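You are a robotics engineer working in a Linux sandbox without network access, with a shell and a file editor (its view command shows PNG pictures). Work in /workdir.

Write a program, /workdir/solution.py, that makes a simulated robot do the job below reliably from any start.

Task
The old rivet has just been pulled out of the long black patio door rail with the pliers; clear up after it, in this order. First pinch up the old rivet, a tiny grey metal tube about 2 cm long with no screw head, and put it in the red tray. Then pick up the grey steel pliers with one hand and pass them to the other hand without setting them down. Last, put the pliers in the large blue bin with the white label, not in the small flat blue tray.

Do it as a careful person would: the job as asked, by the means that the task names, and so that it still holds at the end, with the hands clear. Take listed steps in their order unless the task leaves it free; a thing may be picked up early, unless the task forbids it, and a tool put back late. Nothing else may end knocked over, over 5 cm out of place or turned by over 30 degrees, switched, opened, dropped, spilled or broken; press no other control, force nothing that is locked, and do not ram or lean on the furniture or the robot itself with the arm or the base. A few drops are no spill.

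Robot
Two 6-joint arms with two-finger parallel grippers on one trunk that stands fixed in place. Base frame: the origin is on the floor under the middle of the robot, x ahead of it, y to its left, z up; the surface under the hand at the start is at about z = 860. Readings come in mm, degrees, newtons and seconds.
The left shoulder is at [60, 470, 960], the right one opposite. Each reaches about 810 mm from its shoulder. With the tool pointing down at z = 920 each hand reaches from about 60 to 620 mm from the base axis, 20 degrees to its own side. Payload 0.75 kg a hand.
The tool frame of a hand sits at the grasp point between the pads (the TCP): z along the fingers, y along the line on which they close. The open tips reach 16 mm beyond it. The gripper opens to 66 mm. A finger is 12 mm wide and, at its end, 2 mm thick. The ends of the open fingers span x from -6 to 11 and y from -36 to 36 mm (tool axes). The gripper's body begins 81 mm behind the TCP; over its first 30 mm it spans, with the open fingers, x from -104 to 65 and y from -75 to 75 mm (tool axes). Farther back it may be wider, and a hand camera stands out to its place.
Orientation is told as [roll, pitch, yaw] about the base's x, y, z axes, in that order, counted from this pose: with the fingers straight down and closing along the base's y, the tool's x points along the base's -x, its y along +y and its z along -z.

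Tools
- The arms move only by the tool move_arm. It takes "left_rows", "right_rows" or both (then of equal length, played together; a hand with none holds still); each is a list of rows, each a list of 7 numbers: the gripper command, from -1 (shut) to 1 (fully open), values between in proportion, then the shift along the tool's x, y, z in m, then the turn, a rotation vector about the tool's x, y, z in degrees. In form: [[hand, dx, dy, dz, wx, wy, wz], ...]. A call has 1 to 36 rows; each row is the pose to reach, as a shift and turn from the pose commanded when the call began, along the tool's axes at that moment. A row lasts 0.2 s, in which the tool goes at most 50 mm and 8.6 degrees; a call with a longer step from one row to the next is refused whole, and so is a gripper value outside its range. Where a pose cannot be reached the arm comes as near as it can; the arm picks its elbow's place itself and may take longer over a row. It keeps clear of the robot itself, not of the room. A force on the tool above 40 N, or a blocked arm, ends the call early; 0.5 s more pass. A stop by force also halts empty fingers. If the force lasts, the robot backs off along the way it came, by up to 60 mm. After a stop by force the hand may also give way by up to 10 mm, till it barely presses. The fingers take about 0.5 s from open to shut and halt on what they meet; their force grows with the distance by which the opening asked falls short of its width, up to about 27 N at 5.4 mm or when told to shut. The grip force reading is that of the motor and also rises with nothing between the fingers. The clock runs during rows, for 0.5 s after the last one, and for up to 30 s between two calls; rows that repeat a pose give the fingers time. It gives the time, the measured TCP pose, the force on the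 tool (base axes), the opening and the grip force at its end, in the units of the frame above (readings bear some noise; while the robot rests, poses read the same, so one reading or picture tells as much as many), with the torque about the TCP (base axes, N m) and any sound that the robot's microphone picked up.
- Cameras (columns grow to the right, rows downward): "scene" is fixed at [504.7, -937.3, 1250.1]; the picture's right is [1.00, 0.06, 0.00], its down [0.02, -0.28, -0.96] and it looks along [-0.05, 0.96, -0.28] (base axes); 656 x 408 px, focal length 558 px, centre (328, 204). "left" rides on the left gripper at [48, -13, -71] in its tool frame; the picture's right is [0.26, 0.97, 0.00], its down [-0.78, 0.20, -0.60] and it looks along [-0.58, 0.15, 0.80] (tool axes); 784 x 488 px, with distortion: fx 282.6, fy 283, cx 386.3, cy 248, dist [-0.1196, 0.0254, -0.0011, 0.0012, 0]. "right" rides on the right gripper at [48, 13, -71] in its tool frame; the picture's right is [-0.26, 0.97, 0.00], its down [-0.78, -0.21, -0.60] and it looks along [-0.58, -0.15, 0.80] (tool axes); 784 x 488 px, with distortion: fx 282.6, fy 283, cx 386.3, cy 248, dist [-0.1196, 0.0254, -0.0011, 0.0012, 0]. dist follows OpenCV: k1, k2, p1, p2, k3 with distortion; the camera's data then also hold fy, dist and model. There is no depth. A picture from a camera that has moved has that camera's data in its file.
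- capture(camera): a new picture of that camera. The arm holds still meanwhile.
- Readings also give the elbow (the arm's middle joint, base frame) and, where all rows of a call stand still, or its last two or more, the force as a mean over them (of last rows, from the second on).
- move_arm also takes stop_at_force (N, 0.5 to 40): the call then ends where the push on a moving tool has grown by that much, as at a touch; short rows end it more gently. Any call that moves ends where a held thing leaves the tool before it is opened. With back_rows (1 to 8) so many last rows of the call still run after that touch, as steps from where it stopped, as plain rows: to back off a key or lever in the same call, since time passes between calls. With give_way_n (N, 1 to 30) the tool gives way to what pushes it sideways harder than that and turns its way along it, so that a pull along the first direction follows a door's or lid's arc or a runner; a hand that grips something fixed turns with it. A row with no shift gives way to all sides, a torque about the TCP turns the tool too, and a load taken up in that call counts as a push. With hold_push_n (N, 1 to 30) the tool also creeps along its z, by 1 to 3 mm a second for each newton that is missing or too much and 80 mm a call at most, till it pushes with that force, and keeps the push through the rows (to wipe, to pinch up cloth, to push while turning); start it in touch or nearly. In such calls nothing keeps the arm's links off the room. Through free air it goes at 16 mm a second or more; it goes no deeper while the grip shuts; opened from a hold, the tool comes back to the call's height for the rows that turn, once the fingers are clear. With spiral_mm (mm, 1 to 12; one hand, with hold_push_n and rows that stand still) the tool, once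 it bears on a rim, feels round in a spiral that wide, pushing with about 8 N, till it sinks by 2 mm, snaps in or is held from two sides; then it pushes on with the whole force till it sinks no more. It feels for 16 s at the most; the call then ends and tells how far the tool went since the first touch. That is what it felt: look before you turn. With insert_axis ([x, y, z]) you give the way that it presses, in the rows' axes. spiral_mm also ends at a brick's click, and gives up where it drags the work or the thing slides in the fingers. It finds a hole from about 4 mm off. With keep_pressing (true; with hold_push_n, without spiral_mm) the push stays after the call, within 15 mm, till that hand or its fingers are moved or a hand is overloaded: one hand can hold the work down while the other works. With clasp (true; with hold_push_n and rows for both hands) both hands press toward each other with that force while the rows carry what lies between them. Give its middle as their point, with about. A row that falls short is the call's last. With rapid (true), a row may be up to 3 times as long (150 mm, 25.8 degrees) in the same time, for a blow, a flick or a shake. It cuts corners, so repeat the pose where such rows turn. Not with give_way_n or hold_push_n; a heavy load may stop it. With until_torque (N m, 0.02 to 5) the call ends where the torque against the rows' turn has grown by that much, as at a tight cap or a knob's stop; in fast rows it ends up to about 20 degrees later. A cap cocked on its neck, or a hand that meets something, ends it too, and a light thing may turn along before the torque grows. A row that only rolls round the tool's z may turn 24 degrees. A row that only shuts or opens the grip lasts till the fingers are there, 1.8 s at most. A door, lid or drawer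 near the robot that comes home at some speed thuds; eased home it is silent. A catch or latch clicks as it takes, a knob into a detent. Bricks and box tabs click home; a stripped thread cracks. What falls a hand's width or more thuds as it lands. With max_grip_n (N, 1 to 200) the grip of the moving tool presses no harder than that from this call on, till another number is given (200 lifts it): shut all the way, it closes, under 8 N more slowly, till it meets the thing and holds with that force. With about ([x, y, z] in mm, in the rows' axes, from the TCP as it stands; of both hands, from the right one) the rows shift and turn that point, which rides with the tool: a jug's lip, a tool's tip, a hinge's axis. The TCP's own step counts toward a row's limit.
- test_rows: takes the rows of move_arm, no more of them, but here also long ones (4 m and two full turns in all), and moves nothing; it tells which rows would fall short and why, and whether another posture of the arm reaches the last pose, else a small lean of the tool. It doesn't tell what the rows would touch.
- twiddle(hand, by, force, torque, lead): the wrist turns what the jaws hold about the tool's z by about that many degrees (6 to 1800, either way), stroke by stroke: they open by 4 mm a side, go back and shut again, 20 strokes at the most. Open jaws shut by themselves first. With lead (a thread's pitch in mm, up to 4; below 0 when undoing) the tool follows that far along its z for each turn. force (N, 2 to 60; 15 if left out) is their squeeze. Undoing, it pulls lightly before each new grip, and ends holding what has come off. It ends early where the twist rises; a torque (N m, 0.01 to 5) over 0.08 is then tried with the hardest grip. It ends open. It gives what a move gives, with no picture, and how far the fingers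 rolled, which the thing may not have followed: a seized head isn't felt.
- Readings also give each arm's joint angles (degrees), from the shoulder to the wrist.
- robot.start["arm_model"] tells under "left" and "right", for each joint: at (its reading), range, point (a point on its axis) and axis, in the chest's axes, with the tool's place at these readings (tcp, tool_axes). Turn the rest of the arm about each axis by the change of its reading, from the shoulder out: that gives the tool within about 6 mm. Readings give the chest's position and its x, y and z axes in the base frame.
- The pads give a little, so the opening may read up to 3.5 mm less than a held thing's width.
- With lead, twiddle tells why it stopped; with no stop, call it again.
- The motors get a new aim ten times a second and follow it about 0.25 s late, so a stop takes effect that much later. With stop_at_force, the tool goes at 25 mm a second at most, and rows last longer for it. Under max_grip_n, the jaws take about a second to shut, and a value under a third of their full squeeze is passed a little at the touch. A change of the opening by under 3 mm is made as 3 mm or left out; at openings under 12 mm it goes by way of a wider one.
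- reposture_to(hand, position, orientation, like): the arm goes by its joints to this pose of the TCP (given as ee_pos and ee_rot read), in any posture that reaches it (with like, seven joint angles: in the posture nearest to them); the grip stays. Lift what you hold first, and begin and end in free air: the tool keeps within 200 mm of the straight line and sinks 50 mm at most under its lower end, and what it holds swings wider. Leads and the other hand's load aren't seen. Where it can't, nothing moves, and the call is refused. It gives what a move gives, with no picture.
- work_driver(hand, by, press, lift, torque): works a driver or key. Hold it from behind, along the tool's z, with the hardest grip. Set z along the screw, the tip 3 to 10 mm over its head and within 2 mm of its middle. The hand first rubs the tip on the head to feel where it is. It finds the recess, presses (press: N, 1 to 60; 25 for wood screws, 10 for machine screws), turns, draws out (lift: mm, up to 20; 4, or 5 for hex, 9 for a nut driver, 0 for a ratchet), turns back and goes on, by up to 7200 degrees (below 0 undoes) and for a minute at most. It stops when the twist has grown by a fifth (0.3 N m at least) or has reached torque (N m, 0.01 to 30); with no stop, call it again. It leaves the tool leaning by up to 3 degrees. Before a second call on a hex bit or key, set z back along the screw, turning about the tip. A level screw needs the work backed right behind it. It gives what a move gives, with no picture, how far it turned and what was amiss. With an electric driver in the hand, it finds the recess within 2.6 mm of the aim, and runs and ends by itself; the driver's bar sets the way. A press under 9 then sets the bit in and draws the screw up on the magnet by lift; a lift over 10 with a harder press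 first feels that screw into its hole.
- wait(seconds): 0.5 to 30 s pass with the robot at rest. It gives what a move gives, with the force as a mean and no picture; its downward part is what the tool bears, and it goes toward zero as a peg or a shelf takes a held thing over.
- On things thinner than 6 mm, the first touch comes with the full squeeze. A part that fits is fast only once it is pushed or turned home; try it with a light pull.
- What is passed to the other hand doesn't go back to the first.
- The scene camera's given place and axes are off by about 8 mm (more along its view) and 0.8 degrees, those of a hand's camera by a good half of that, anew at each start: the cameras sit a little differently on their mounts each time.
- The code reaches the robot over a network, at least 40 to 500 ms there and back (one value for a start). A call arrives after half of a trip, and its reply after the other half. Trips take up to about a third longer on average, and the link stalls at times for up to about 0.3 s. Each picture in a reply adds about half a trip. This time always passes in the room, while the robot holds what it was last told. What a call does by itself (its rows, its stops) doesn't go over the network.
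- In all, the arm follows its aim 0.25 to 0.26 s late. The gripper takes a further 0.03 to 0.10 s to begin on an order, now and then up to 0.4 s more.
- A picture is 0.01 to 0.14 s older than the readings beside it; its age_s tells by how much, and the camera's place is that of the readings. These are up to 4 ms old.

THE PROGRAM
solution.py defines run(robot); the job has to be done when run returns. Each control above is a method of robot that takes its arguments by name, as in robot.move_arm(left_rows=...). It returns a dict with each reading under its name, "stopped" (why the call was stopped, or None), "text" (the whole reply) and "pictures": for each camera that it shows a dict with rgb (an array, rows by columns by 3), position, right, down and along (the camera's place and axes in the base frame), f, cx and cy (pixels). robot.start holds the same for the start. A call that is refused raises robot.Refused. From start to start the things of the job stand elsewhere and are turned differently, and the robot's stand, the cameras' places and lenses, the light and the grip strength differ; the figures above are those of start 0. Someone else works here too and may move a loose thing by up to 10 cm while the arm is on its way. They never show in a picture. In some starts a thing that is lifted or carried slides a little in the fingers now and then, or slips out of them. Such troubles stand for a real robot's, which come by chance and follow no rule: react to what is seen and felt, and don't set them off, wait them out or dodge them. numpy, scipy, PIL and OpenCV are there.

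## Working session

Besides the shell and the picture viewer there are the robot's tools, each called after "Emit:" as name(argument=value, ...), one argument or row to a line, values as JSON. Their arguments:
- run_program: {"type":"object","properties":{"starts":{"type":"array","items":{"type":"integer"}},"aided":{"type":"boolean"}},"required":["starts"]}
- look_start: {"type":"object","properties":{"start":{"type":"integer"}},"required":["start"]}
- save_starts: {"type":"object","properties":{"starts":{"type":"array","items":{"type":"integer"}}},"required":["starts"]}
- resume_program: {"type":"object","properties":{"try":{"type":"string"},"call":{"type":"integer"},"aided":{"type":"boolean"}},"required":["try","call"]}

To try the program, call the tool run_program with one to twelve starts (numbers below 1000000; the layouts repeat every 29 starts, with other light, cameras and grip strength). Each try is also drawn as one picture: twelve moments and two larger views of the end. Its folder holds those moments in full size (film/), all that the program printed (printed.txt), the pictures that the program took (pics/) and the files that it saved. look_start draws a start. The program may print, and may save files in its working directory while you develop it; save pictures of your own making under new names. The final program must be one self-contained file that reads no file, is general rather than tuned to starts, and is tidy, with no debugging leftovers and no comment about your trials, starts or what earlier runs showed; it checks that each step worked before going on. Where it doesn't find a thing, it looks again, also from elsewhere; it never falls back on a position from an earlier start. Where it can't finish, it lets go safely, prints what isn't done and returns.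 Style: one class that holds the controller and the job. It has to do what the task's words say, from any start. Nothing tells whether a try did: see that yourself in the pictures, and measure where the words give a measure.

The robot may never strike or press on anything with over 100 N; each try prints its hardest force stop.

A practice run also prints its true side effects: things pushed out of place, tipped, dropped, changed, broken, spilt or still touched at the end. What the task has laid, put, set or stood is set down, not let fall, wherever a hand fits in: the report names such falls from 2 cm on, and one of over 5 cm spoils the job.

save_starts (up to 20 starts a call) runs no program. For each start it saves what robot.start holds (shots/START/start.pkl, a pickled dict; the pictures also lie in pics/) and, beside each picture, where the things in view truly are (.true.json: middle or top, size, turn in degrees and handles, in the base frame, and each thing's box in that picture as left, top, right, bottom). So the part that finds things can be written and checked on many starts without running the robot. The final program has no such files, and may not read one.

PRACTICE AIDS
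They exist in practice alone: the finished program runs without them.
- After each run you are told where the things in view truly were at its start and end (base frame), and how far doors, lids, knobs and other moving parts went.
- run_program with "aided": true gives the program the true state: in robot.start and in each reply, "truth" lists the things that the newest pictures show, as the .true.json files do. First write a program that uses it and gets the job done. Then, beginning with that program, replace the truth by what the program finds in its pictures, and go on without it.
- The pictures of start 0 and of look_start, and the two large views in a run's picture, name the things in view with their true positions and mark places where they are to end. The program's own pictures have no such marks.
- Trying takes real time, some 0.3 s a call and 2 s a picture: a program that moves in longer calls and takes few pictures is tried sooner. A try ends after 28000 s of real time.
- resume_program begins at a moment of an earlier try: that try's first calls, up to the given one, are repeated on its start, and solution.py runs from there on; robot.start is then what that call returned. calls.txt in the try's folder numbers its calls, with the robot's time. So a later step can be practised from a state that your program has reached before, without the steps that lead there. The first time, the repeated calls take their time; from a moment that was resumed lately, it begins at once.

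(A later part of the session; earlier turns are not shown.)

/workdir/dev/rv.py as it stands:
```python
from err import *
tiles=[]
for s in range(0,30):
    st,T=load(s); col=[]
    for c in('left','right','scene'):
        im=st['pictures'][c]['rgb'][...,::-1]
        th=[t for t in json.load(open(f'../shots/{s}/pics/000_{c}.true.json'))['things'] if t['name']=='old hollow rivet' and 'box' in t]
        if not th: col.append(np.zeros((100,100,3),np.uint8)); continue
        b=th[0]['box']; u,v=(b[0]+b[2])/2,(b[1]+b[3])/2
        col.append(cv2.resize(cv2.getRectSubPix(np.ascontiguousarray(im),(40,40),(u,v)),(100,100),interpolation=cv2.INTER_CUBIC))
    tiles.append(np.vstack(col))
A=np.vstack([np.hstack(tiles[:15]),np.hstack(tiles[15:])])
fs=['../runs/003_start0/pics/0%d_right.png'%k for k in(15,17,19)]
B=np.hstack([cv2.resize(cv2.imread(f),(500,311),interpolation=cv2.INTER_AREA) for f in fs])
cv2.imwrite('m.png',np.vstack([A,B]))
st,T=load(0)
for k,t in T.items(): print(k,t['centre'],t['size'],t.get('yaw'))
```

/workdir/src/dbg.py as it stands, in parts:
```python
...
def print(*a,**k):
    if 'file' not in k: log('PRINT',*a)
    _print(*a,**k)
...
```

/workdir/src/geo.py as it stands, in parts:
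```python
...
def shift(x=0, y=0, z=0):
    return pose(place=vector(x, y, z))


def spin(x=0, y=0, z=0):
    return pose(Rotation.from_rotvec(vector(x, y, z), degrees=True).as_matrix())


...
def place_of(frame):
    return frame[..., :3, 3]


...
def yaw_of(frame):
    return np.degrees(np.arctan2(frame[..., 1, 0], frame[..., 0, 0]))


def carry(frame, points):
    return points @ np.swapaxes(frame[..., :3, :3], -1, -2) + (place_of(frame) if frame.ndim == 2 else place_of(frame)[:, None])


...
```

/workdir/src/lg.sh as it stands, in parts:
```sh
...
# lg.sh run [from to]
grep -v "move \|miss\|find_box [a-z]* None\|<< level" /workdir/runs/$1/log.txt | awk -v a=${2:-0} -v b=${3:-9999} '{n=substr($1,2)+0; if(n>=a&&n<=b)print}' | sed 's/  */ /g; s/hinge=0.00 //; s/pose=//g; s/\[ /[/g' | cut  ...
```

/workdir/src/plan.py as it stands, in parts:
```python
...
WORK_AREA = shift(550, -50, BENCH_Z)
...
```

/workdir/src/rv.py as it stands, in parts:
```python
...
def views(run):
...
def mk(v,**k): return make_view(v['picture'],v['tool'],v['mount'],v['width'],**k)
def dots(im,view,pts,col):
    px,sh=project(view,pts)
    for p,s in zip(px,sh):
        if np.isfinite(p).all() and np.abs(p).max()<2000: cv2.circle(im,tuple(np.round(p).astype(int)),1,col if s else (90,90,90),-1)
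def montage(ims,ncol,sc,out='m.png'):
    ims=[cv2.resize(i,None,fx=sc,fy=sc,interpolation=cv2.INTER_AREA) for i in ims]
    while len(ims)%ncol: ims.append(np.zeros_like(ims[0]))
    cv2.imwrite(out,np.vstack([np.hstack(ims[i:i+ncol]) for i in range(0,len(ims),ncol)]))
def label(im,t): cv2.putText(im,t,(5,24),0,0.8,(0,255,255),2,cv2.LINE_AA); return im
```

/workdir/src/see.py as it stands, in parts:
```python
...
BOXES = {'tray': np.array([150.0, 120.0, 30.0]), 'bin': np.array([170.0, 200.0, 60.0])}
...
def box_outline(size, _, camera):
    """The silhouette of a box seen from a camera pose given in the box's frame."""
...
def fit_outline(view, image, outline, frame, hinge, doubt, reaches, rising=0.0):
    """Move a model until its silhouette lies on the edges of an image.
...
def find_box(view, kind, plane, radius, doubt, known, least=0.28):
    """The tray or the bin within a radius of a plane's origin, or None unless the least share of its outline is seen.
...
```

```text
truly, at the start (base frame, mm): old hollow rivet middle [370.0, -30.0, 862.0], turned -90.0 degrees; red scrap tray middle [428.0, -235.0, 875.0], turned 95.0 degrees; slip-joint pliers middle [610.0, -294.0, 866.0], turned -165.0 degrees; blue roller bin middle [510.0, -7.0, 890.0], turned 151.0 degrees; old slotted screw middle [379.0, 154.0, 898.0], turned 0.0 degrees; worn door roller middle [369.0, 192.0, 896.0], turned -91.0 degrees; worn wheel at the rail's vice end middle [359.0, 213.0, 897.0], turned to 0.0 degrees (shut 0.0, open 360.0); driver chuck middle [353.0, -328.0, 885.0], turned to -0.0 degrees (shut 0.0, open 360.0); torque collar middle [352.0, -356.0, 885.0], turned to 80.0 degrees (shut 0.0, open 240.0); direction switch middle [319.0, -406.0, 885.0], slid to 14.0 (shut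 0.0, open 14.0); driver trigger middle [389.0, -394.0, 885.0], slid to -0.0 (shut 0.0, open 8.0); cordless driver middle [399.0, -420.0, 885.0], turned 86.0 degrees; deck board offcut middle [388.0, 334.0, 872.0], turned -90.0 degrees; orange front battery latch middle [493.0, -398.0, 885.0], turned to -0.0 degrees (shut 0.0, open 7.0); orange-latched battery middle [483.0, -426.0, 885.0], turned 86.0 degrees; orange rear battery latch middle [489.0, -454.0, 885.0], turned to -0.0 degrees (shut 0.0, open 7.0)
truly, at the end (base frame, mm): old hollow rivet middle [429.0, -235.0, 866.0], turned 119.0 degrees; red scrap tray middle [429.0, -235.0, 875.0], turned 95.0 degrees; slip-joint pliers middle [555.0, -8.0, 869.0], turned 99.0 degrees; blue roller bin middle [560.0, -4.0, 890.0], turned 152.0 degrees; direction switch middle [319.0, -406.0, 885.0], slid to 14.0 (shut 0.0, open 14.0); torque collar middle [352.0, -356.0, 885.0], turned to 80.0 degrees (shut 0.0, open 240.0); driver chuck middle [353.0, -328.0, 885.0], turned to -0.0 degrees (shut 0.0, open 360.0); cordless driver middle [399.0, -420.0, 885.0], turned 86.0 degrees; driver trigger middle [389.0, -394.0, 885.0], slid to -0.0 (shut 0.0, open 8.0); deck board offcut middle [388.0, 334.0, 872.0], turned -90.0 degrees; patio door rail middle [379.0, 570.0, 898.0], turned -90.0 degrees; orange front battery latch middle [493.0, -398.0, 885.0], turned to -0.0 degrees (shut 0.0, open 7.0); orange-latched battery middle [483.0, -426.0, 885.0], turned 86.0 degrees; orange rear battery latch middle [489.0, -454.0, 885.0], turned to -0.0 degrees (shut 0.0, open 7.0)
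truly, parts that move: worn wheel at the rail's vice end turns from 0 (shut) to 360 (open) degrees: 0 at the start, 0 to 0 on the way, 0 at the end; driver chuck turns from 0 (shut) to 360 (open) degrees: -0 at the start, -0 to -0 on the way, -0 at the end; torque collar turns from 0 (shut) to 240 (open) degrees: 80 at the start, 80 to 80 on the way, 80 at the end; direction switch slides from 0 (shut) to 14 (open) mm: 14 at the start, 14 to 14 on the way, 14 at the end; driver trigger slides from 0 (shut) to 8 (open) mm: -0 at the start, -0 to -0 on the way, -0 at the end; orange front battery latch turns from 0 (shut) to 7 (open) degrees: -0 at the start, -0 to -0 on the way, -0 at the end; orange rear battery latch turns from 0 (shut) to 7 (open) degrees: -0 at the start, -0 to -0 on the way, -0 at the end; nylon roller wheel turns from 0 (shut) to 360 (open) degrees: -0 at the start, -0 to -0 on the way, -0 at the end
Done: put the rivet in the red tray
Done: pass the pliers to the other hand
Done: put the pliers in the blue bin
Done: take the hands clear

start 118: the program ran to its end; ended at 182 s after 71 calls; force stops 0; side effects: none; picture: runs/014_start118/film.png
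truly, at the start (base frame, mm): old hollow rivet middle [370.0, -30.0, 862.0], turned -90.0 degrees; red scrap tray middle [399.0, -164.0, 875.0], turned 132.0 degrees; slip-joint pliers middle [605.0, -193.0, 866.0], turned 68.0 degrees; blue roller bin middle [543.0, 74.0, 890.0], turned -9.0 degrees; old slotted screw middle [379.0, 154.0, 898.0], turned 0.0 degrees; worn door roller middle [369.0, 192.0, 896.0], turned -91.0 degrees; worn wheel at the rail's vice end middle [359.0, 213.0, 897.0], turned to 0.0 degrees (shut 0.0, open 360.0); driver chuck middle [353.0, -329.0, 885.0], turned to -0.0 degrees (shut 0.0, open 360.0); torque collar middle [351.0, -356.0, 885.0], turned to 80.0 degrees (shut 0.0, open 240.0); deck board offcut middle [388.0, 334.0, 872.0], turned -90.0 degrees; direction switch middle [319.0, -406.0, 885.0], slid to 14.0 (shut 0.0, open 14.0); driver trigger middle [389.0, -394.0, 885.0], slid to -0.0 (shut 0.0, open 8.0); cordless driver middle [399.0, -420.0, 885.0], turned 86.0 degrees; pliers handle middle [587.0, -173.0, 864.0], turned to 11.0 degrees (shut 0.0, open 26.0); orange-latched battery middle [483.0, -426.0, 885.0], turned 86.0 degrees
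truly, at the end (base frame, mm): old hollow rivet middle [399.0, -162.0, 866.0], turned -48.0 degrees; red scrap tray middle [399.0, -165.0, 875.0], turned 132.0 degrees; slip-joint pliers middle [533.0, 77.0, 869.0], turned 118.0 degrees; blue roller bin middle [543.0, 74.0, 890.0], turned -9.0 degrees; direction switch middle [319.0, -406.0, 885.0], slid to 14.0 (shut 0.0, open 14.0); torque collar middle [351.0, -356.0, 885.0], turned to 80.0 degrees (shut 0.0, open 240.0); driver chuck middle [353.0, -329.0, 885.0], turned to -0.0 degrees (shut 0.0, open 360.0); cordless driver middle [399.0, -420.0, 885.0], turned 86.0 degrees; driver trigger middle [389.0, -394.0, 885.0], slid to -0.0 (shut 0.0, open 8.0); deck board offcut middle [388.0, 334.0, 872.0], turned -90.0 degrees; patio door rail middle [379.0, 570.0, 898.0], turned -90.0 degrees; orange front battery latch middle [493.0, -398.0, 885.0], turned to -0.0 degrees (shut 0.0, open 7.0); orange-latched battery middle [483.0, -426.0, 885.0], turned 86.0 degrees; orange rear battery latch middle [489.0, -454.0, 885.0], turned to -0.0 degrees (shut 0.0, open 7.0)
truly, parts that move: worn wheel at the rail's vice end turns from 0 (shut) to 360 (open) degrees: 0 at the start, 0 to 0 on the way, 0 at the end; driver chuck turns from 0 (shut) to 360 (open) degrees: -0 at the start, -0 to -0 on the way, -0 at the end; torque collar turns from 0 (shut) to 240 (open) degrees: 80 at the start, 80 to 80 on the way, 80 at the end; direction switch slides from 0 (shut) to 14 (open) mm: 14 at the start, 14 to 14 on the way, 14 at the end; driver trigger slides from 0 (shut) to 8 (open) mm: -0 at the start, -0 to -0 on the way, -0 at the end; pliers handle turns from 0 (shut) to 26 (open) degrees: 11 at the start, -0 to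 26 on the way, 0 at the end; nylon roller wheel turns from 0 (shut) to 360 (open) degrees: -0 at the start, -0 to -0 on the way, -0 at the end; orange front battery latch turns from 0 (shut) to 7 (open) degrees: -0 at the start, -0 to -0 on the way, -0 at the end
Done: put the rivet in the red tray
Done: pass the pliers to the other hand
Done: put the pliers in the blue bin
Done: take the hands clear

start 123: the program ran to its end; ended at 200 s after 75 calls; force stops 0; side effects: none; picture: runs/014_start123/film.png
truly, at the start (base frame, mm): red scrap tray middle [544.0, -230.0, 875.0], turned -85.0 degrees; slip-joint pliers middle [619.0, -358.0, 866.0], turned 9.0 degrees; blue roller bin middle [580.0, 0.0, 890.0], turned -90.0 degrees; old slotted screw middle [429.0, 104.0, 898.0], turned 0.0 degrees; worn wheel at the rail's vice end middle [409.0, 163.0, 897.0], turned to 0.0 degrees (shut 0.0, open 360.0); worn door roller middle [419.0, 142.0, 896.0], turned -91.0 degrees; driver chuck middle [403.0, -379.0, 885.0], turned to -0.0 degrees (shut 0.0, open 360.0); torque collar middle [401.0, -406.0, 885.0], turned to 80.0 degrees (shut 0.0, open 240.0); deck board offcut middle [438.0, 284.0, 872.0], turned -90.0 degrees; direction switch middle [369.0, -456.0, 885.0], slid to 14.0 (shut 0.0, open 14.0); driver trigger middle [439.0, -444.0, 885.0], slid to -0.0 (shut 0.0, open 8.0); cordless driver middle [449.0, -470.0, 885.0], turned 86.0 degrees; pliers handle middle [627.0, -332.0, 864.0], turned to 11.0 degrees (shut 0.0, open 26.0); orange-latched battery middle [533.0, -476.0, 885.0], turned 86.0 degrees
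truly, at the end (base frame, mm): old hollow rivet middle [544.0, -230.0, 866.0], turned -65.0 degrees; red scrap tray middle [544.0, -230.0, 875.0], turned -85.0 degrees; slip-joint pliers middle [574.0, 0.0, 869.0], turned 143.0 degrees; blue roller bin middle [580.0, 0.0, 890.0], turned -90.0 degrees; driver chuck middle [403.0, -379.0, 885.0], turned to -0.0 degrees (shut 0.0, open 360.0); torque collar middle [401.0, -406.0, 885.0], turned to 80.0 degrees (shut 0.0, open 240.0); direction switch middle [369.0, -456.0, 885.0], slid to 14.0 (shut 0.0, open 14.0); driver trigger middle [439.0, -444.0, 885.0], slid to -0.0 (shut 0.0, open 8.0); cordless driver middle [449.0, -470.0, 885.0], turned 86.0 degrees; deck board offcut middle [438.0, 284.0, 872.0], turned -90.0 degrees; patio door rail middle [429.0, 520.0, 898.0], turned -90.0 degrees; old slotted screw middle [429.0, 104.0, 898.0], turned 0.0 degrees; orange front battery latch middle [543.0, -448.0, 885.0], turned to -0.0 degrees (shut 0.0, open 7.0); orange-latched battery middle [533.0, -476.0, 885.0], turned 86.0 degrees; orange rear battery latch middle [539.0, -504.0, 885.0], turned to -0.0 degrees (shut 0.0, open 7.0)
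truly, parts that move: worn wheel at the rail's vice end turns from 0 (shut) to 360 (open) degrees: 0 at the start, 0 to 0 on the way, 0 at the end; driver chuck turns from 0 (shut) to 360 (open) degrees: -0 at the start, -0 to -0 on the way, -0 at the end; torque collar turns from 0 (shut) to 240 (open) degrees: 80 at the start, 80 to 80 on the way, 80 at the end; direction switch slides from 0 (shut) to 14 (open) mm: 14 at the start, 14 to 14 on the way, 14 at the end; driver trigger slides from 0 (shut) to 8 (open) mm: -0 at the start, -0 to -0 on the way, -0 at the end; pliers handle turns from 0 (shut) to 26 (open) degrees: 11 at the start, -0 to 11 on the way, 0 at the end; nylon roller wheel turns from 0 (shut) to 360 (open) degrees: -0 at the start, -0 to -0 on the way, -0 at the end; orange front battery latch turns from 0 (shut) to 7 (open) degrees: -0 at the start, -0 to -0 on the way, -0 at the end
Done: put the rivet in the red tray
Done: pass the pliers to the other hand
Done: put the pliers in the blue bin
Done: take the hands clear

start 128: the program ran to its end; ended at 321 s after 118 calls; force stops 2, the hardest at 40 N; side effects: none; picture: runs/014_start128/film.png
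truly, at the start (base frame, mm): red scrap tray middle [441.0, -207.0, 875.0], turned -2.0 degrees; slip-joint pliers middle [687.0, -344.0, 866.0], turned -178.0 degrees; blue roller bin middle [571.0, -38.0, 890.0], turned 95.0 degrees; old slotted screw middle [429.0, 104.0, 898.0], turned 0.0 degrees; worn wheel at the rail's vice end middle [409.0, 163.0, 897.0], turned to 0.0 degrees (shut 0.0, open 360.0); worn door roller middle [419.0, 142.0, 896.0], turned -91.0 degrees; driver chuck middle [403.0, -378.0, 885.0], turned to -0.0 degrees (shut 0.0, open 360.0); torque collar middle [402.0, -406.0, 885.0], turned to 80.0 degrees (shut 0.0, open 240.0); direction switch middle [369.0, -456.0, 885.0], slid to 14.0 (shut 0.0, open 14.0); deck board offcut middle [438.0, 284.0, 872.0], turned -90.0 degrees; driver trigger middle [439.0, -444.0, 885.0], slid to -0.0 (shut 0.0, open 8.0); cordless driver middle [449.0, -470.0, 885.0], turned 86.0 degrees; orange-latched battery middle [533.0, -476.0, 885.0], turned 86.0 degrees
truly, at the end (base frame, mm): old hollow rivet middle [444.0, -209.0, 866.0], turned -54.0 degrees; red scrap tray middle [442.0, -208.0, 875.0], turned -2.0 degrees; slip-joint pliers middle [567.0, -35.0, 869.0], turned 146.0 degrees; blue roller bin middle [571.0, -38.0, 890.0], turned 95.0 degrees; driver chuck middle [403.0, -378.0, 885.0], turned to -0.0 degrees (shut 0.0, open 360.0); torque collar middle [402.0, -406.0, 885.0], turned to 80.0 degrees (shut 0.0, open 240.0); direction switch middle [369.0, -456.0, 885.0], slid to 14.0 (shut 0.0, open 14.0); driver trigger middle [439.0, -444.0, 885.0], slid to -0.0 (shut 0.0, open 8.0); cordless driver middle [449.0, -470.0, 885.0], turned 86.0 degrees; deck board offcut middle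 [438.0, 284.0, 872.0], turned -90.0 degrees; patio door rail middle [429.0, 520.0, 898.0], turned -90.0 degrees; worn door roller middle [419.0, 142.0, 896.0], turned -91.0 degrees; orange front battery latch middle [543.0, -448.0, 885.0], turned to -0.0 degrees (shut 0.0, open 7.0); old slotted screw middle [429.0, 104.0, 898.0], turned 0.0 degrees; orange-latched battery middle [533.0, -476.0, 885.0], turned 86.0 degrees
truly, parts that move: worn wheel at the rail's vice end turns from 0 (shut) to 360 (open) degrees: 0 at the start, 0 to 0 on the way, 0 at the end; driver chuck turns from 0 (shut) to 360 (open) degrees: -0 at the start, -0 to -0 on the way, -0 at the end; torque collar turns from 0 (shut) to 240 (open) degrees: 80 at the start, 80 to 80 on the way, 80 at the end; direction switch slides from 0 (shut) to 14 (open) mm: 14 at the start, 14 to 14 on the way, 14 at the end; driver trigger slides from 0 (shut) to 8 (open) mm: -0 at the start, -0 to -0 on the way, -0 at the end; nylon roller wheel turns from 0 (shut) to 360 (open) degrees: -0 at the start, -0 to -0 on the way, -0 at the end; pliers handle turns from 0 (shut) to 26 (open) degrees: 11 at the start, -0 to 26 on the way, 0 at the end; orange front battery latch turns from 0 (shut) to 7 (open) degrees: -0 at the start, -0 to -0 on the way, -0 at the end
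Trying again: stopped in row 5 (left hand): the force on the tool passed its limit at 40 N (the readings are from after the stop); the commanded pose is now the measured one.
Trying again: stopped in row 6 (left hand): the force on the tool passed its limit at 40 N (the readings are from after the stop); the commanded pose is now the measured one.
Done: put the rivet in the red tray
Done: pass the pliers to the other hand
Done: put the pliers in the blue bin
Done: take the hands clear

start 135: the program ran to its end; ended at 255 s after 91 calls; force stops 1, the hardest at 40 N; side effects: none; picture: runs/014_start135/film.png
truly, at the start (base frame, mm): red scrap tray middle [492.0, -251.0, 875.0], turned 84.0 degrees; slip-joint pliers middle [695.0, -92.0, 866.0], turned -149.0 degrees; blue roller bin middle [590.0, 123.0, 890.0], turned -162.0 degrees; old slotted screw middle [429.0, 154.0, 898.0], turned 0.0 degrees; worn wheel at the rail's vice end middle [409.0, 213.0, 897.0], turned to 0.0 degrees (shut 0.0, open 360.0); worn door roller middle [419.0, 192.0, 896.0], turned -91.0 degrees; driver chuck middle [403.0, -328.0, 885.0], turned to -0.0 degrees (shut 0.0, open 360.0); torque collar middle [402.0, -356.0, 885.0], turned to 80.0 degrees (shut 0.0, open 240.0); deck board offcut middle [438.0, 334.0, 872.0], turned -90.0 degrees; direction switch middle [369.0, -406.0, 885.0], slid to 14.0 (shut 0.0, open 14.0); driver trigger middle [439.0, -394.0, 885.0], slid to -0.0 (shut 0.0, open 8.0); cordless driver middle [449.0, -420.0, 885.0], turned 86.0 degrees
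truly, at the end (base frame, mm): old hollow rivet middle [490.0, -248.0, 866.0], turned -58.0 degrees; red scrap tray middle [492.0, -251.0, 875.0], turned 84.0 degrees; slip-joint pliers middle [580.0, 123.0, 869.0], turned 145.0 degrees; blue roller bin middle [590.0, 123.0, 890.0], turned -162.0 degrees; direction switch middle [369.0, -406.0, 885.0], slid to 14.0 (shut 0.0, open 14.0); torque collar middle [402.0, -356.0, 885.0], turned to 80.0 degrees (shut 0.0, open 240.0); driver chuck middle [403.0, -328.0, 885.0], turned to -0.0 degrees (shut 0.0, open 360.0); cordless driver middle [449.0, -420.0, 885.0], turned 86.0 degrees; driver trigger middle [439.0, -394.0, 885.0], slid to -0.0 (shut 0.0, open 8.0); deck board offcut middle [438.0, 334.0, 872.0], turned -90.0 degrees; patio door rail middle [429.0, 570.0, 898.0], turned -90.0 degrees; orange front battery latch middle [543.0, -398.0, 885.0], turned to -0.0 degrees (shut 0.0, open 7.0); orange-latched battery middle [533.0, -426.0, 885.0], turned 86.0 degrees
truly, parts that move: worn wheel at the rail's vice end turns from 0 (shut) to 360 (open) degrees: 0 at the start, 0 to 0 on the way, 0 at the end; driver chuck turns from 0 (shut) to 360 (open) degrees: -0 at the start, -0 to -0 on the way, -0 at the end; torque collar turns from 0 (shut) to 240 (open) degrees: 80 at the start, 80 to 80 on the way, 80 at the end; direction switch slides from 0 (shut) to 14 (open) mm: 14 at the start, 14 to 14 on the way, 14 at the end; driver trigger slides from 0 (shut) to 8 (open) mm: -0 at the start, -0 to -0 on the way, -0 at the end; pliers handle turns from 0 (shut) to 26 (open) degrees: 11 at the start, -0 to 26 on the way, -0 at the end; orange front battery latch turns from 0 (shut) to 7 (open) degrees: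 -0 at the start, -0 to -0 on the way, -0 at the end; nylon roller wheel turns from 0 (shut) to 360 (open) degrees: -0 at the start, -0 to -0 on the way, -0 at the end
Trying again: stopped in row 16 (right hand): the force on the tool passed its limit at 40 N (the readings are from after the stop); the commanded pose is now the measured one.
Done: put the rivet in the red tray
Done: pass the pliers to the other hand
Done: put the pliers in the blue bin
Done: take the hands clear

start 136: the program ran to its end; ended at 217 s after 71 calls; force stops 0; side effects: none; picture: runs/014_start136/film.png
truly, at the start (base frame, mm): old hollow rivet middle [370.0, -30.0, 862.0], turned -90.0 degrees; red scrap tray middle [367.0, -150.0, 875.0], turned 87.0 degrees; slip-joint pliers middle [579.0, -252.0, 866.0], turned 174.0 degrees; blue roller bin middle [562.0, 18.0, 890.0], turned 171.0 degrees; old slotted screw middle [379.0, 154.0, 898.0], turned 0.0 degrees; worn door roller middle [369.0, 192.0, 896.0], turned -91.0 degrees; worn wheel at the rail's vice end middle [359.0, 213.0, 897.0], turned to 0.0 degrees (shut 0.0, open 360.0); driver chuck middle [353.0, -328.0, 885.0], turned to -0.0 degrees (shut 0.0, open 360.0); torque collar middle [352.0, -356.0, 885.0], turned to 80.0 degrees (shut 0.0, open 240.0); direction switch middle [319.0, -406.0, 885.0], slid to 14.0 (shut 0.0, open 14.0); driver trigger middle [389.0, -394.0, 885.0], slid to -0.0 (shut 0.0, open 8.0); cordless driver middle [399.0, -420.0, 885.0], turned 86.0 degrees; deck board offcut middle [388.0, 334.0, 872.0], turned -90.0 degrees; orange front battery latch middle [493.0, -398.0, 885.0], turned to -0.0 degrees (shut 0.0, open 7.0); orange-latched battery middle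 [483.0, -426.0, 885.0], turned 86.0 degrees; pliers handle middle [565.0, -275.0, 864.0], turned to 11.0 degrees (shut 0.0, open 26.0)
truly, at the end (base frame, mm): old hollow rivet middle [362.0, -148.0, 866.0], turned -44.0 degrees; red scrap tray middle [365.0, -148.0, 875.0], turned 87.0 degrees; slip-joint pliers middle [558.0, 12.0, 869.0], turned 119.0 degrees; blue roller bin middle [562.0, 18.0, 890.0], turned 171.0 degrees; direction switch middle [319.0, -406.0, 885.0], slid to 14.0 (shut 0.0, open 14.0); torque collar middle [352.0, -356.0, 885.0], turned to 80.0 degrees (shut 0.0, open 240.0); driver chuck middle [353.0, -328.0, 885.0], turned to -0.0 degrees (shut 0.0, open 360.0); driver trigger middle [389.0, -394.0, 885.0], slid to -0.0 (shut 0.0, open 8.0); cordless driver middle [399.0, -420.0, 885.0], turned 86.0 degrees; deck board offcut middle [388.0, 334.0, 872.0], turned -90.0 degrees; orange front battery latch middle [493.0, -398.0, 885.0], turned to -0.0 degrees (shut 0.0, open 7.0); orange-latched battery middle [483.0, -426.0, 885.0], turned 86.0 degrees; patio door rail middle [379.0, 570.0, 898.0], turned -90.0 degrees; orange rear battery latch middle [489.0, -454.0, 885.0], turned to -0.0 degrees (shut 0.0, open 7.0)
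truly, parts that move: worn wheel at the rail's vice end turns from 0 (shut) to 360 (open) degrees: 0 at the start, 0 to 0 on the way, 0 at the end; driver chuck turns from 0 (shut) to 360 (open) degrees: -0 at the start, -0 to -0 on the way, -0 at the end; torque collar turns from 0 (shut) to 240 (open) degrees: 80 at the start, 80 to 80 on the way, 80 at the end; direction switch slides from 0 (shut) to 14 (open) mm: 14 at the start, 14 to 14 on the way, 14 at the end; driver trigger slides from 0 (shut) to 8 (open) mm: -0 at the start, -0 to -0 on the way, -0 at the end; orange front battery latch turns from 0 (shut) to 7 (open) degrees: -0 at the start, -0 to -0 on the way, -0 at the end; pliers handle turns from 0 (shut) to 26 (open) degrees: 11 at the start, -0 to 26 on the way, -0 at the end; nylon roller wheel turns from 0 (shut) to 360 (open) degrees: -0 at the start, -0 to -0 on the way, -0 at the end
Done: put the rivet in the red tray
Done: pass the pliers to the other hand
Done: put the pliers in the blue bin
Done: take the hands clear
```

```bash
cd /workdir/src; grep -n "STOP" ../runs/014_start128/log.txt ../runs/014_start135/log.txt | cut -c1-120; grep -v "find_box [a-z]* None\|<< level\|pliers_by\|<< stowing" ../runs/014_start128/log.txt | awk '{n=substr($1,2)+0; if(n>=60&&n<=118)print}' | sed 's/  */ /g; s/hinge=0.00 //; s/pose=//g; s/\[ /[/g' | cut -c1-170 | head -120
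```

```text
../runs/014_start128/log.txt:185:[69] STOP stopped in row 5 (left hand): the force on the tool passed its limit at 40 N 
../runs/014_start128/log.txt:191:[70] STOP stopped in row 6 (left hand): the force on the tool passed its limit at 40 N 
../runs/014_start135/log.txt:171:[59] STOP stopped in row 16 (right hand): the force on the tool passed its limit at 40 
[60] move l t 172.90 [538.6, -17.1, 1046.4] [0.5, -46.6, -33.9] F [-13.7, 15.5, -1.7] w 25.50 66.00 g 32.20 
[60] miss [0.4 0.3 -4.5] q [49 41 41 -14 53 19]
[62] move l t 176.00 [538.5, -17.1, 1010.3] [0.8, -42.8, -33.3] F [-3.0, 5.1, -0.8] w 25.50 66.00 g 32.70 
[62] miss [-0.3 1. -1.2] q [49 45 41 -14 54 20]
[64] move l t 179.30 [539.6, -18.6, 983.3] [1.6, -40.5, -33.5] F [-21.5, 25.8, -3.0] w 25.50 66.00 g 32.10 
[64] miss [0.4 -0. 1.4] q [49 47 41 -14 54 20]
[65] find_box bin {<[573.4 -34.6 861.5] [-0. 0.4 96.1]> shown=0.33 fit=0.75 gain=9.23}
[66] move l t 182.40 [536.8, -12.1, 981.0] [8.0, -39.3, -37.1] F [14.7, -16.6, 3.2] w 25.50 66.00 g 32.30 
[66] miss [1.5 -0.8 -8.6] q [50 46 41 -19 57 21]
[67] move l t 184.30 [535.1, -11.3, 978.4] [8.5, -38.7, -37.2] F [6.7, -8.4, -0.4] w 25.50 66.00 g 32.00 
[67] miss [-0.3 0.2 -11.3] q [50 46 41 -19 57 21]
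[68] move l t 186.40 [534.9, -13.0, 980.5] [8.1, -39.0, -37.4] F [3.8, -4.6, 0.0] w 25.50 66.00 g 31.80 
[68] miss [-0.5 -1.7 -9.2] q [50 46 41 -19 57 21]
[69] move l t 187.90 [534.1, -12.3, 983.8] [7.8, -39.1, -37.1] F [-6.9, 5.8, -1.4] w 25.50 66.00 g 32.30 stopped in row 5 (left hand): the force on the tool passed its li
[69] STOP stopped in row 5 (left hand): the force on the tool passed its limit at 40 N (the readings are from after the stop); the commanded pose is now the measured one 
[69] PRINT Trying again: stopped in row 5 (left hand): the force on the tool passed its limit at 40 N (the readings are from after the stop); the commanded pose is now th
[69] >> stow_pliers left
[69] >> bring left bin (150, 110, 80)
[70] move l t 189.80 [534.1, -11.9, 993.4] [7.8, -40.2, -37.2] F [-9.7, 11.5, 0.8] w 25.50 66.00 g 32.30 stopped in row 6 (left hand): the force on the tool passed its li
[70] STOP stopped in row 6 (left hand): the force on the tool passed its limit at 40 N (the readings are from after the stop); the commanded pose is now the measured one 
[70] PRINT Trying again: stopped in row 6 (left hand): the force on the tool passed its limit at 40 N (the readings are from after the stop); the commanded pose is now th
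[70] >> stow_pliers left
[70] >> bring left bin (150, 110, 80)
[71] move l t 192.30 [535.0, -11.7, 1005.9] [8.4, -41.4, -38.0] F [18.6, -23.3, 4.2] w 25.50 66.00 g 32.30 
[71] miss [1.2 0.1 -8. ] q [50 44 41 -19 57 20]
[72] move l t 194.80 [533.5, -10.2, 1060.2] [7.6, -46.9, -38.6] F [14.1, -18.4, 6.7] w 25.50 66.00 g 32.60 
[72] miss [-0.5 -0.3 1.8] q [50 41 41 -19 55 19]
[74] move l t 198.10 [534.7, -9.4, 1020.6] [7.9, -42.4, -37.5] F [10.1, -12.3, 1.8] w 25.50 66.00 g 32.40 
[74] miss [-0. 1.4 1.4] q [50 44 41 -19 57 20]
[76] move l t 201.90 [535.6, -11.2, 990.2] [8.2, -40.0, -37.2] F [13.9, -19.0, 3.6] w 25.50 66.00 g 32.20 
[76] miss [0.5 0. 0.7] q [50 46 41 -19 57 21]
[77] >> locate_box bin left
[78] move l t 205.10 [534.5, -11.4, 1012.6] [7.9, -41.8, -37.9] F [3.9, -5.0, 0.1] w 25.50 66.00 g 32.30 
[78] miss [-0.8 -0.6 -1.3] q [50 44 41 -19 57 21]
[79] move l t 212.40 [264.8, 355.5, 1126.5] [0.7, -2.8, 0.1] F [-2.2, 1.8, -4.6] w 25.50 66.00 g 32.30 
[79] miss [-4.6 2.5 6.4] q [31 -21 100 -2 102 31]
[80] move r t 216.70 [468.4, -75.3, 1035.6] [-2.1, -18.7, 40.8] F [2.7, 1.9, 2.5] w 25.50 66.00 g 0.00 
[80] miss [1.5 -0.2 0.8] q [45 31 52 -3 79 5]
[81] find_box bin {<[574.7 -42.6 854.7] [0.9 -0.6 92.5]> shown=0.91 fit=0.85 gain=16.85}
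[81] << locate_box None
[82] move r t 222.20 [267.4, -353.0, 1122.0] [-0.6, 0.5, 0.1] F [-0.1, 2.4, 2.8] w 25.50 66.00 g 0.00 
[82] miss [-2.5 -0.4 2. ] q [30 -20 99 -1 103 30]
[83] move l t 229.50 [539.4, -18.6, 1049.7] [1.0, -46.7, -37.0] F [-12.0, 12.2, -9.1] w 25.20 66.00 g 32.40 
[83] miss [-0.7 -0.7 -1.4] q [48 41 41 -11 52 15]
[85] move l t 232.70 [540.6, -17.6, 1012.0] [1.4, -42.8, -36.2] F [-1.5, 2.1, -0.8] w 25.50 66.00 g 32.20 
[85] miss [-0.1 1.1 0.2] q [48 45 41 -11 53 16]
[87] move l t 236.20 [541.3, -19.0, 981.7] [1.7, -40.6, -36.4] F [7.5, -7.2, 1.3] w 25.20 66.00 g 32.00 
[87] miss [0.2 0. -0.4] q [48 47 41 -12 53 16]
[88] find_box bin {<[573.1 -32.7 861.4] [0.3 -0.1 95.5]> shown=0.33 fit=0.66 gain=7.52}
[89] move l t 239.50 [536.5, -8.4, 976.8] [8.4, -38.4, -37.6] F [15.8, -18.7, 1.1] w 25.20 66.00 g 32.00 
[89] miss [0.5 1.7 -13.2] q [50 46 41 -19 57 20]
[90] move l t 242.10 [536.4, -11.8, 985.6] [7.8, -39.5, -37.4] F [16.0, -18.4, 2.3] w 25.20 66.00 g 32.10 
[90] miss [0.5 -2. -4.3] q [50 46 41 -19 57 20]
[91] >> locate_box bin left
[92] move l t 245.30 [535.2, -11.5, 1015.3] [7.3, -42.1, -37.7] F [-7.9, 8.6, -9.0] w 25.20 66.00 g 32.10 
[92] miss [-0.8 -0.3 1.5] q [50 44 41 -18 56 20]
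[93] move l t 252.60 [266.3, 356.0, 1126.2] [0.9, -2.1, 0.1] F [0.4, -0.3, 1.6] w 25.20 66.00 g 31.90 
[93] miss [-3.2 3. 6.1] q [31 -21 100 -2 102 31]
[94] move r t 256.90 [468.6, -74.6, 1033.9] [-0.8, -18.3, 40.6] F [-7.3, -9.2, -3.0] w 25.20 66.00 g 0.10 
[94] miss [1.2 -0.5 -0.9] q [45 32 51 -2 79 4]
[95] find_box bin {<[577.3 -44.4 855.7] [0.1 -0.1 92.6]> shown=0.90 fit=0.85 gain=16.97}
[95] << locate_box None
[96] move r t 262.40 [268.4, -352.5, 1119.9] [-1.1, 1.2, 0.1] F [4.2, 3.6, 6.1] w 25.20 66.00 g 0.10 
[96] miss [-1.7 -0. -0.1] q [30 -20 99 -1 103 30]
[97] move l t 269.70 [538.5, -17.9, 1049.9] [0.6, -47.1, -36.8] F [-7.5, 7.6, -4.4] w 25.20 66.00 g 31.40 
[97] miss [-1.5 0.1 -0.8] q [48 41 41 -11 52 15]
[99] move l t 272.80 [539.5, -18.7, 1010.5] [0.7, -42.5, -35.8] F [-1.8, 2.6, -1.1] w 25.20 66.00 g 32.10 
[99] miss [-1.2 0.1 -1. ] q [48 45 41 -11 53 16]
[101] move l t 276.50 [540.7, -19.5, 988.0] [1.3, -41.1, -36.3] F [-11.9, 13.6, -5.4] w 25.20 66.00 g 32.10 
[101] miss [-0.3 -0.4 6.3] q [48 47 41 -11 53 16]
[102] move l t 278.40 [541.5, -19.2, 979.6] [1.6, -40.1, -36.0] F [-12.8, 14.1, -6.6] w 25.20 66.00 g 32.40 
[102] miss [0.4 0.1 -2.2] q [48 47 41 -11 53 16]
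[103] find_box bin {<[575.1 -30.3 862.9] [0.9 0. 93.7]> shown=0.33 fit=0.69 gain=7.93}
[104] move l t 281.50 [540.1, -6.3, 975.0] [7.5, -37.9, -38.6] F [14.7, -16.7, -1.3] w 25.20 66.00 g 32.90 
[104] miss [0.2 -0. -16.7] q [49 46 41 -16 57 17]
[105] move l t 284.10 [538.9, -7.2, 983.5] [7.0, -38.5, -38.8] F [8.1, -8.0, -3.8] w 25.20 66.00 g 31.90 
[105] miss [-1. -1.2 -8.2] q [49 46 41 -16 57 17]
[106] move l t 286.30 [539.5, -6.5, 991.5] [7.3, -38.9, -38.9] F [19.3, -22.6, 4.0] w 25.20 66.00 g 32.10 
[106] miss [-0.2 -0.5 -0.1] q [49 46 41 -16 57 17]
[107] find_box bin {<[578.2 -36.7 860.4] [0.2 0.4 93.5]> shown=0.21 fit=1.00 gain=11.71}
[108] move l t 289.60 [541.4, -11.6, 978.8] [0.2, -38.7, -34.3] F [3.4, -3.1, -1.9] w 25.20 66.00 g 31.90 
[108] miss [-0.7 -0.5 4.3] q [47 47 41 -10 55 16]
[109] move l t 291.60 [541.6, -11.9, 980.8] [0.2, -38.7, -34.3] F [-16.6, 18.3, -10.0] w 25.20 66.00 g 32.30 
[109] miss [-0.5 -0.8 6.3] q [47 47 41 -10 55 16]
[110] move l t 293.60 [542.7, -11.2, 972.4] [0.5, -38.1, -34.1] F [8.8, -9.9, -0.7] w 25.20 66.00 g 31.60 
[110] miss [0.6 0.1 -2.2] q [47 47 41 -10 55 16]
[111] move l t 296.90 [543.7, -12.4, 909.0] [1.2, -34.6, -34.3] F [4.9, -3.4, -1.7] w 25.20 66.00 g 31.70 
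[111] miss [0.9 -0.4 1.9] q [47 52 42 -11 53 18]
[111] << bring None
[112] move l t 298.40 [543.7, -12.4, 909.2] [1.2, -34.6, -34.3] F [4.2, -4.3, -1.2] w 25.80 66.00 g 4.60 
[113] move l t 300.70 [543.4, -12.0, 907.5] [1.2, -34.6, -34.3] F [13.3, -14.4, 2.8] w 39.80 66.00 g 0.00 
[113] << stow_pliers None
[113] >> locate_pliers
[114] move l t 304.00 [542.8, -11.2, 1022.8] [-0.7, -43.0, -34.2] F [5.4, -5.3, -0.6] w 39.80 66.00 g 0.10 
[114] miss [0.6 -0.4 5. ] q [47 44 41 -10 54 16]
[115] move l t 309.10 [266.5, 355.4, 1127.3] [0.3, -1.3, 0.1] F [2.2, -0.7, 3.7] w 66.00 66.00 g 0.00 
[115] miss [-2.9 2.4 7.2] q [30 -20 99 -1 103 30]
[116] move r t 313.60 [490.0, -63.3, 1003.8] [-0.5, -18.6, 40.7] F [-11.7, -11.4, -6.1] w 66.00 66.00 g 0.20 
[116] miss [-0.4 -0.2 -0.5] q [44 38 46 -1 78 3]
[117] find_box bin {<[576.3 -43.5 855.7] [-0.1 0. 92.6]> shown=0.82 fit=0.86 gain=20.42}
[117] foreign_area bin 4091
[117] << locate_pliers {<[527.4 -1.5 868. ] [-4.3 -1.1 143.4]> hinge=-1.25 shown=0.96 fit=0.93 gain=24.01}
[117] << persist True
[117] >> persist 4
[117] >> withdraw
[118] move r t 321.10 [269.7, -351.8, 1120.2] [-1.1, 0.8, 0.2] F [2.5, 1.5, -0.5] w 66.00 66.00 g 0.10 
[118] miss [-0.3 0.7 0.2] q [30 -20 99 -1 103 30]
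[118] << withdraw True
[118] << persist True
[118] PRINT Done: put the rivet in the red tray
[118] PRINT Done: pass the pliers to the other hand
[118] PRINT Done: put the pliers in the blue bin
[118] PRINT Done: take the hands clear
[118] mounts 0.93 [46.1 -15.3 -62.8] 0.85 [52. 17. -68.] t 321.10
```

```bash
cd /workdir/src; grep -v "find_box [a-z]* None\|<< level\|<< stowing" ../runs/014_start135/log.txt | awk '{n=substr($1,2)+0; if(n>=28&&n<=60)print}' | sed 's/  */ /g; s/hinge=0.00 //; s/pose=//g; s/\[ /[/g' | cut -c1-170 | head -80
```

```text
[28] move l t 73.60 [267.7, 352.3, 1123.8] [2.6, -0.6, -0.2] F [0.3, -1.0, -0.1] w 65.90 65.50 g 0.10 
[28] miss [-2.2 -0.3 3.8] q [32 -20 99 -3 103 31]
[29] move r t 78.30 [617.4, -144.9, 987.3] [5.5, -30.2, 24.9] F [17.5, 9.9, 7.1] w 65.90 65.50 g 0.10 
[29] miss [0.2 3.1 -2.3] q [29 41 46 4 62 1]
[30] pliers_by_colour {<[649.3 -128.1 866.3] [-0.4 0.1 -157.8]> hinge=10.96 shown=1.00 fit=0.96 gain=22.88}
[30] << locate_pliers {<[649.3 -128.1 866.3] [-0.4 0.1 -157.8]> hinge=10.96 shown=1.00 fit=0.96 gain=22.88}
[30] >> grasp_pliers {<[649.3 -128.1 866.3] [-0.4 0.1 -157.8]> hinge=10.96 shown=1.00 fit=0.96 gain=22.88}
[30] << pliers_grasp {final=False x=-115.00 side=-1.00 tool=<[11. -8.7 13.8] [148. -40. 180.]> held=<[-85. 22.2 -58.3] [-175.1 39.7 -172.4]> opening=24.00 cost=34876.45}
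[30] << pliers_grasp {final=False x=10.00 side=0.00 tool=<[9.4 0. 11.8] [180. -25. 180.]> held=<[12.6 0. 18.9] [180. 25. 180.]> opening=54.00 cost=8.49}
[31] move r t 89.20 [580.2, -156.6, 985.2] [-5.3, 23.9, -160.0] F [12.8, 7.7, -2.0] w 65.90 65.50 g 0.00 
[32] move r t 90.10 [581.0, -156.0, 985.8] [-5.4, 24.2, -160.0] F [20.0, 12.4, 5.5] w 65.90 65.50 g 0.10 
[32] miss [0. 1. -10.2] q [31 35 54 1 65 -170]
[33] move r t 92.60 [599.6, -146.2, 947.3] [-5.9, 25.2, -160.3] F [-19.7, -10.6, -6.6] w 65.90 65.50 g 0.00 
[33] miss [-2.6 1.8 1.3] q [30 42 51 1 61 -171]
[34] move r t 94.50 [601.1, -147.2, 947.1] [-5.6, 25.3, -160.2] F [-19.3, -10.0, -4.9] w 65.90 65.50 g 0.10 
[34] miss [-1.1 0.8 1.1] q [30 42 51 1 61 -171]
[35] pliers_by_colour {<[649.2 -132.2 867.8] [0.1 0.3 -158.3]> hinge=11.34 shown=0.55 fit=0.94 gain=23.22}
[36] move r t 97.50 [622.4, -142.2, 899.4] [-5.3, 25.3, -160.7] F [17.1, 10.5, 4.0] w 65.90 53.50 g 0.10 
[36] miss [0.8 1. -1.8] q [30 49 47 1 58 -171]
[37] pliers_by_colour {<[649.9 -132.8 867.6] [-0.1 0.2 -158.4]> hinge=11.71 shown=0.51 fit=0.88 gain=24.69}
[38] move r t 99.80 [632.0, -138.3, 881.8] [-5.4, 25.8, -160.9] F [-29.4, -15.7, -1.8] w 65.90 53.50 g 0.10 
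[38] miss [1.1 2. 0.8] q [30 53 44 1 58 -171]
[39] move r t 101.00 [632.3, -138.2, 881.8] [-5.4, 25.9, -160.9] F [-5.2, -3.5, 3.4] w 65.90 53.50 g 0.00 
[40] move r t 102.10 [632.3, -138.1, 879.3] [-5.7, 25.8, -161.0] F [-8.2, -3.8, 3.4] w 65.90 53.50 g 0.10 
[41] move r t 103.20 [632.3, -138.1, 879.2] [-5.7, 25.8, -161.0] F [-22.6, -12.5, 0.9] w 65.90 53.50 g 0.10 
[42] move r t 104.30 [632.4, -138.0, 879.1] [-5.6, 25.8, -161.0] F [-8.3, -4.1, 7.4] w 65.90 53.50 g 0.20 
[42] << touch None
[43] move r t 106.00 [630.4, -132.9, 878.8] [-5.8, 25.6, -160.6] F [-2.5, -0.6, 6.8] w 65.90 27.70 g 32.80 
[43] << seize 27.70 True
[43] >> draw_nearer right <[649.9 -132.8 867.6] [-0.1 0.2 -158.4]>
[44] move r t 111.80 [506.2, -98.6, 878.1] [-5.6, 25.7, -160.7] F [5.2, 4.1, -3.9] w 65.90 27.70 g 32.20 
[44] miss [1.3 0.1 -2.7] q [41 34 79 -6 41 -156]
[45] move r t 113.30 [504.8, -98.7, 878.2] [-5.9, 25.5, -160.7] F [15.7, 13.3, -3.6] w 65.90 27.70 g 32.30 
[45] miss [-0.2 0. -0.6] q [41 34 79 -6 41 -156]
[46] move r t 115.00 [504.0, -98.7, 878.7] [-5.6, 25.6, -160.3] F [11.3, 9.9, -2.9] w 65.90 41.80 g 0.00 
[46] << draw_nearer None
[46] << grasp_pliers None
[46] >> locate_pliers
[47] move r t 117.90 [479.2, -109.9, 982.1] [-5.4, 25.2, -160.0] F [0.1, -0.6, -2.5] w 65.90 41.80 g 0.10 
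[47] miss [-3. -2. -1.6] q [42 23 76 -5 55 -157]
[48] move r t 125.90 [501.5, -100.3, 1010.2] [4.6, -21.8, 35.9] F [3.8, 2.8, 2.4] w 65.90 65.70 g 0.00 
[48] miss [1. -1. 4.9] q [39 30 59 4 69 1]
[49] find_box bin {<[599.9 121.8 862.3] [1. 0.5 15. ]> shown=0.70 fit=0.90 gain=12.48}
[49] pliers_by_colour {<[522.5 -86.1 864.4] [-0. -0.8 -156.3]> hinge=0.40 shown=1.00 fit=0.93 gain=20.75}
[49] pliers_by_edges None
[49] << locate_pliers {<[522.5 -86.1 864.4] [-0. -0.8 -156.3]> hinge=0.40 shown=1.00 fit=0.93 gain=20.75}
[49] >> grasp_pliers {<[522.5 -86.1 864.4] [-0. -0.8 -156.3]> hinge=0.40 shown=1.00 fit=0.93 gain=20.75}
[49] << pliers_grasp {final=False x=-115.00 side=-1.00 tool=<[11. -8.7 13.8] [148. -40. 180.]> held=<[-85. 22.2 -58.3] [-179.5 40. -179.2]> opening=24.00 cost=585.23}
[49] << pliers_grasp {final=True x=-76.00 side=1.00 tool=<[9.4 1.1 12.7] [-176. -25. -180.]> held=<[-67.2 -8.3 -18.3] [176.1 24.7 170.6]> opening=24.00 cost=1.73}
[50] move r t 137.60 [543.6, -98.0, 997.1] [-10.6, 23.7, -167.9] F [6.6, 5.4, 1.9] w 65.90 65.70 g 0.00 
[50] miss [1.5 1.8 2.8] q [38 36 53 0 66 -157]
[51] move r t 140.20 [562.2, -90.5, 946.8] [-10.2, 23.3, -167.3] F [-20.0, -14.3, -6.7] w 65.90 65.70 g 0.10 
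[51] miss [-0.8 -0.3 2.4] q [37 42 51 0 61 -158]
[52] pliers_by_colour {<[521.1 -85.8 863.5] [0.1 -0.1 -156.4]> hinge=0.33 shown=1.00 fit=0.86 gain=31.59}
[53] move r t 143.10 [579.9, -81.2, 895.3] [-10.1, 23.5, -167.5] F [-2.8, -2.5, -2.3] w 65.90 24.60 g 0.10 
[53] miss [-0.7 -0.1 -2.6] q [37 49 48 0 57 -158]
[54] pliers_by_colour {<[520.5 -85.4 864.3] [-0.2 -0.2 -156.6]> hinge=0.32 shown=0.87 fit=0.89 gain=41.24}
[55] move r t 145.50 [587.2, -75.6, 879.8] [-10.7, 23.8, -167.8] F [-24.5, -17.4, 1.8] w 65.90 24.60 g 0.10 
[55] miss [-1.3 1.6 1.4] q [37 52 45 0 57 -158]
[56] move r t 146.60 [588.4, -74.7, 879.7] [-10.8, 24.1, -167.8] F [-24.0, -17.4, 2.1] w 65.90 24.60 g 0.10 
[57] move r t 147.80 [589.3, -73.9, 879.5] [-10.9, 24.5, -167.9] F [-1.8, -0.6, 10.5] w 65.90 24.60 g 0.40 
[57] << touch None
[58] move r t 149.50 [590.9, -75.8, 879.0] [-10.6, 24.6, -167.8] F [-16.8, -12.8, 3.9] w 65.90 6.30 g 33.00 
[58] << seize 6.30 True
[58] << grasp_pliers None
[58] >> pass_pliers right
[58] << meeting <[498.3 -45.9 1142.2] [-14.4 -54. -76.8]>
[59] move r t 153.90 [591.3, -74.7, 1002.0] [-14.2, 32.0, -169.5] F [7.6, 5.6, 2.5] w 65.90 6.30 g 32.70 stopped in row 16 (right hand): the force on the tool passed its 
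[59] STOP stopped in row 16 (right hand): the force on the tool passed its limit at 40 N (the readings are from after the stop); the commanded pose is now the measured on
[59] PRINT Trying again: stopped in row 16 (right hand): the force on the tool passed its limit at 40 N (the readings are from after the stop); the commanded pose is now 
[59] >> pass_pliers right
[59] << meeting <[498.3 -45.9 1142.2] [-14.4 -54. -76.8]>
[60] move r t 162.60 [454.1, -9.5, 1076.1] [-9.3, -54.9, 109.5] F [24.2, 16.9, 2.4] w 65.90 6.30 g 33.30 
```

```bash
cd /workdir/src; cat > t27.py <<'E'
from rv import *
run=sys.argv[1]; calls=[int(c) for c in sys.argv[2].split(',')]; kind=sys.argv[3]
known=shift(*map(float,sys.argv[4].split(',')[:2]),860)@spin(z=float(sys.argv[4].split(',')[2]))
ims=[]
for v in views(run):
    if v['call'] not in calls: continue
    view=mk(v,held=v['held']); im=v['picture']['rgb'][...,::-1].copy()
    im[view.hidden>0.5]=im[view.hidden>0.5]//2+[0,0,60]
    b=fit_outline(view,view.solid[kind],partial(box_outline,BOXES[kind]),known,0,(4,2.5),(20,12,8,4,2))
    n=find_box(view,kind,WORK_AREA,400,(4,2.5),known,0.2)
    dots(im,view,carry(b.pose,box_outline(BOXES[kind],0,inv(b.pose)@view.camera)[0]),(0,255,0))
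    print(v['call'],place_of(b.pose),yaw_of(b.pose),b.shown,b.fit,n and place_of(n.pose))
    ims.append(label(im,f"{v['call']} {b.shown:.2f} {b.fit:.2f}"))
montage(ims,3,0.8)
E
python3 t27.py 014_start128 61,63,65,73,75,77 bin 573,-36,95
```

```text
61 [573.8 -39.8 860. ] 95.99918919900429 0.11888111888111888 1.0 None
63 [573.7 -38.5 860. ] 95.90036147503169 0.16433566433566432 1.0 None
65 [590.7 -31.7 862.9] 94.57035626565435 0.34615384615384615 0.5757575757575758 None
73 [573.9 -38.8 860. ] 96.16116204405297 0.13986013986013987 1.0 None
75 [573.6 -38.2 860. ] 95.92631663929737 0.1993006993006993 1.0 None
77 [574.2 -36.3 860.3] 95.45649955178537 0.20279720279720279 0.9655172413793104 None
```

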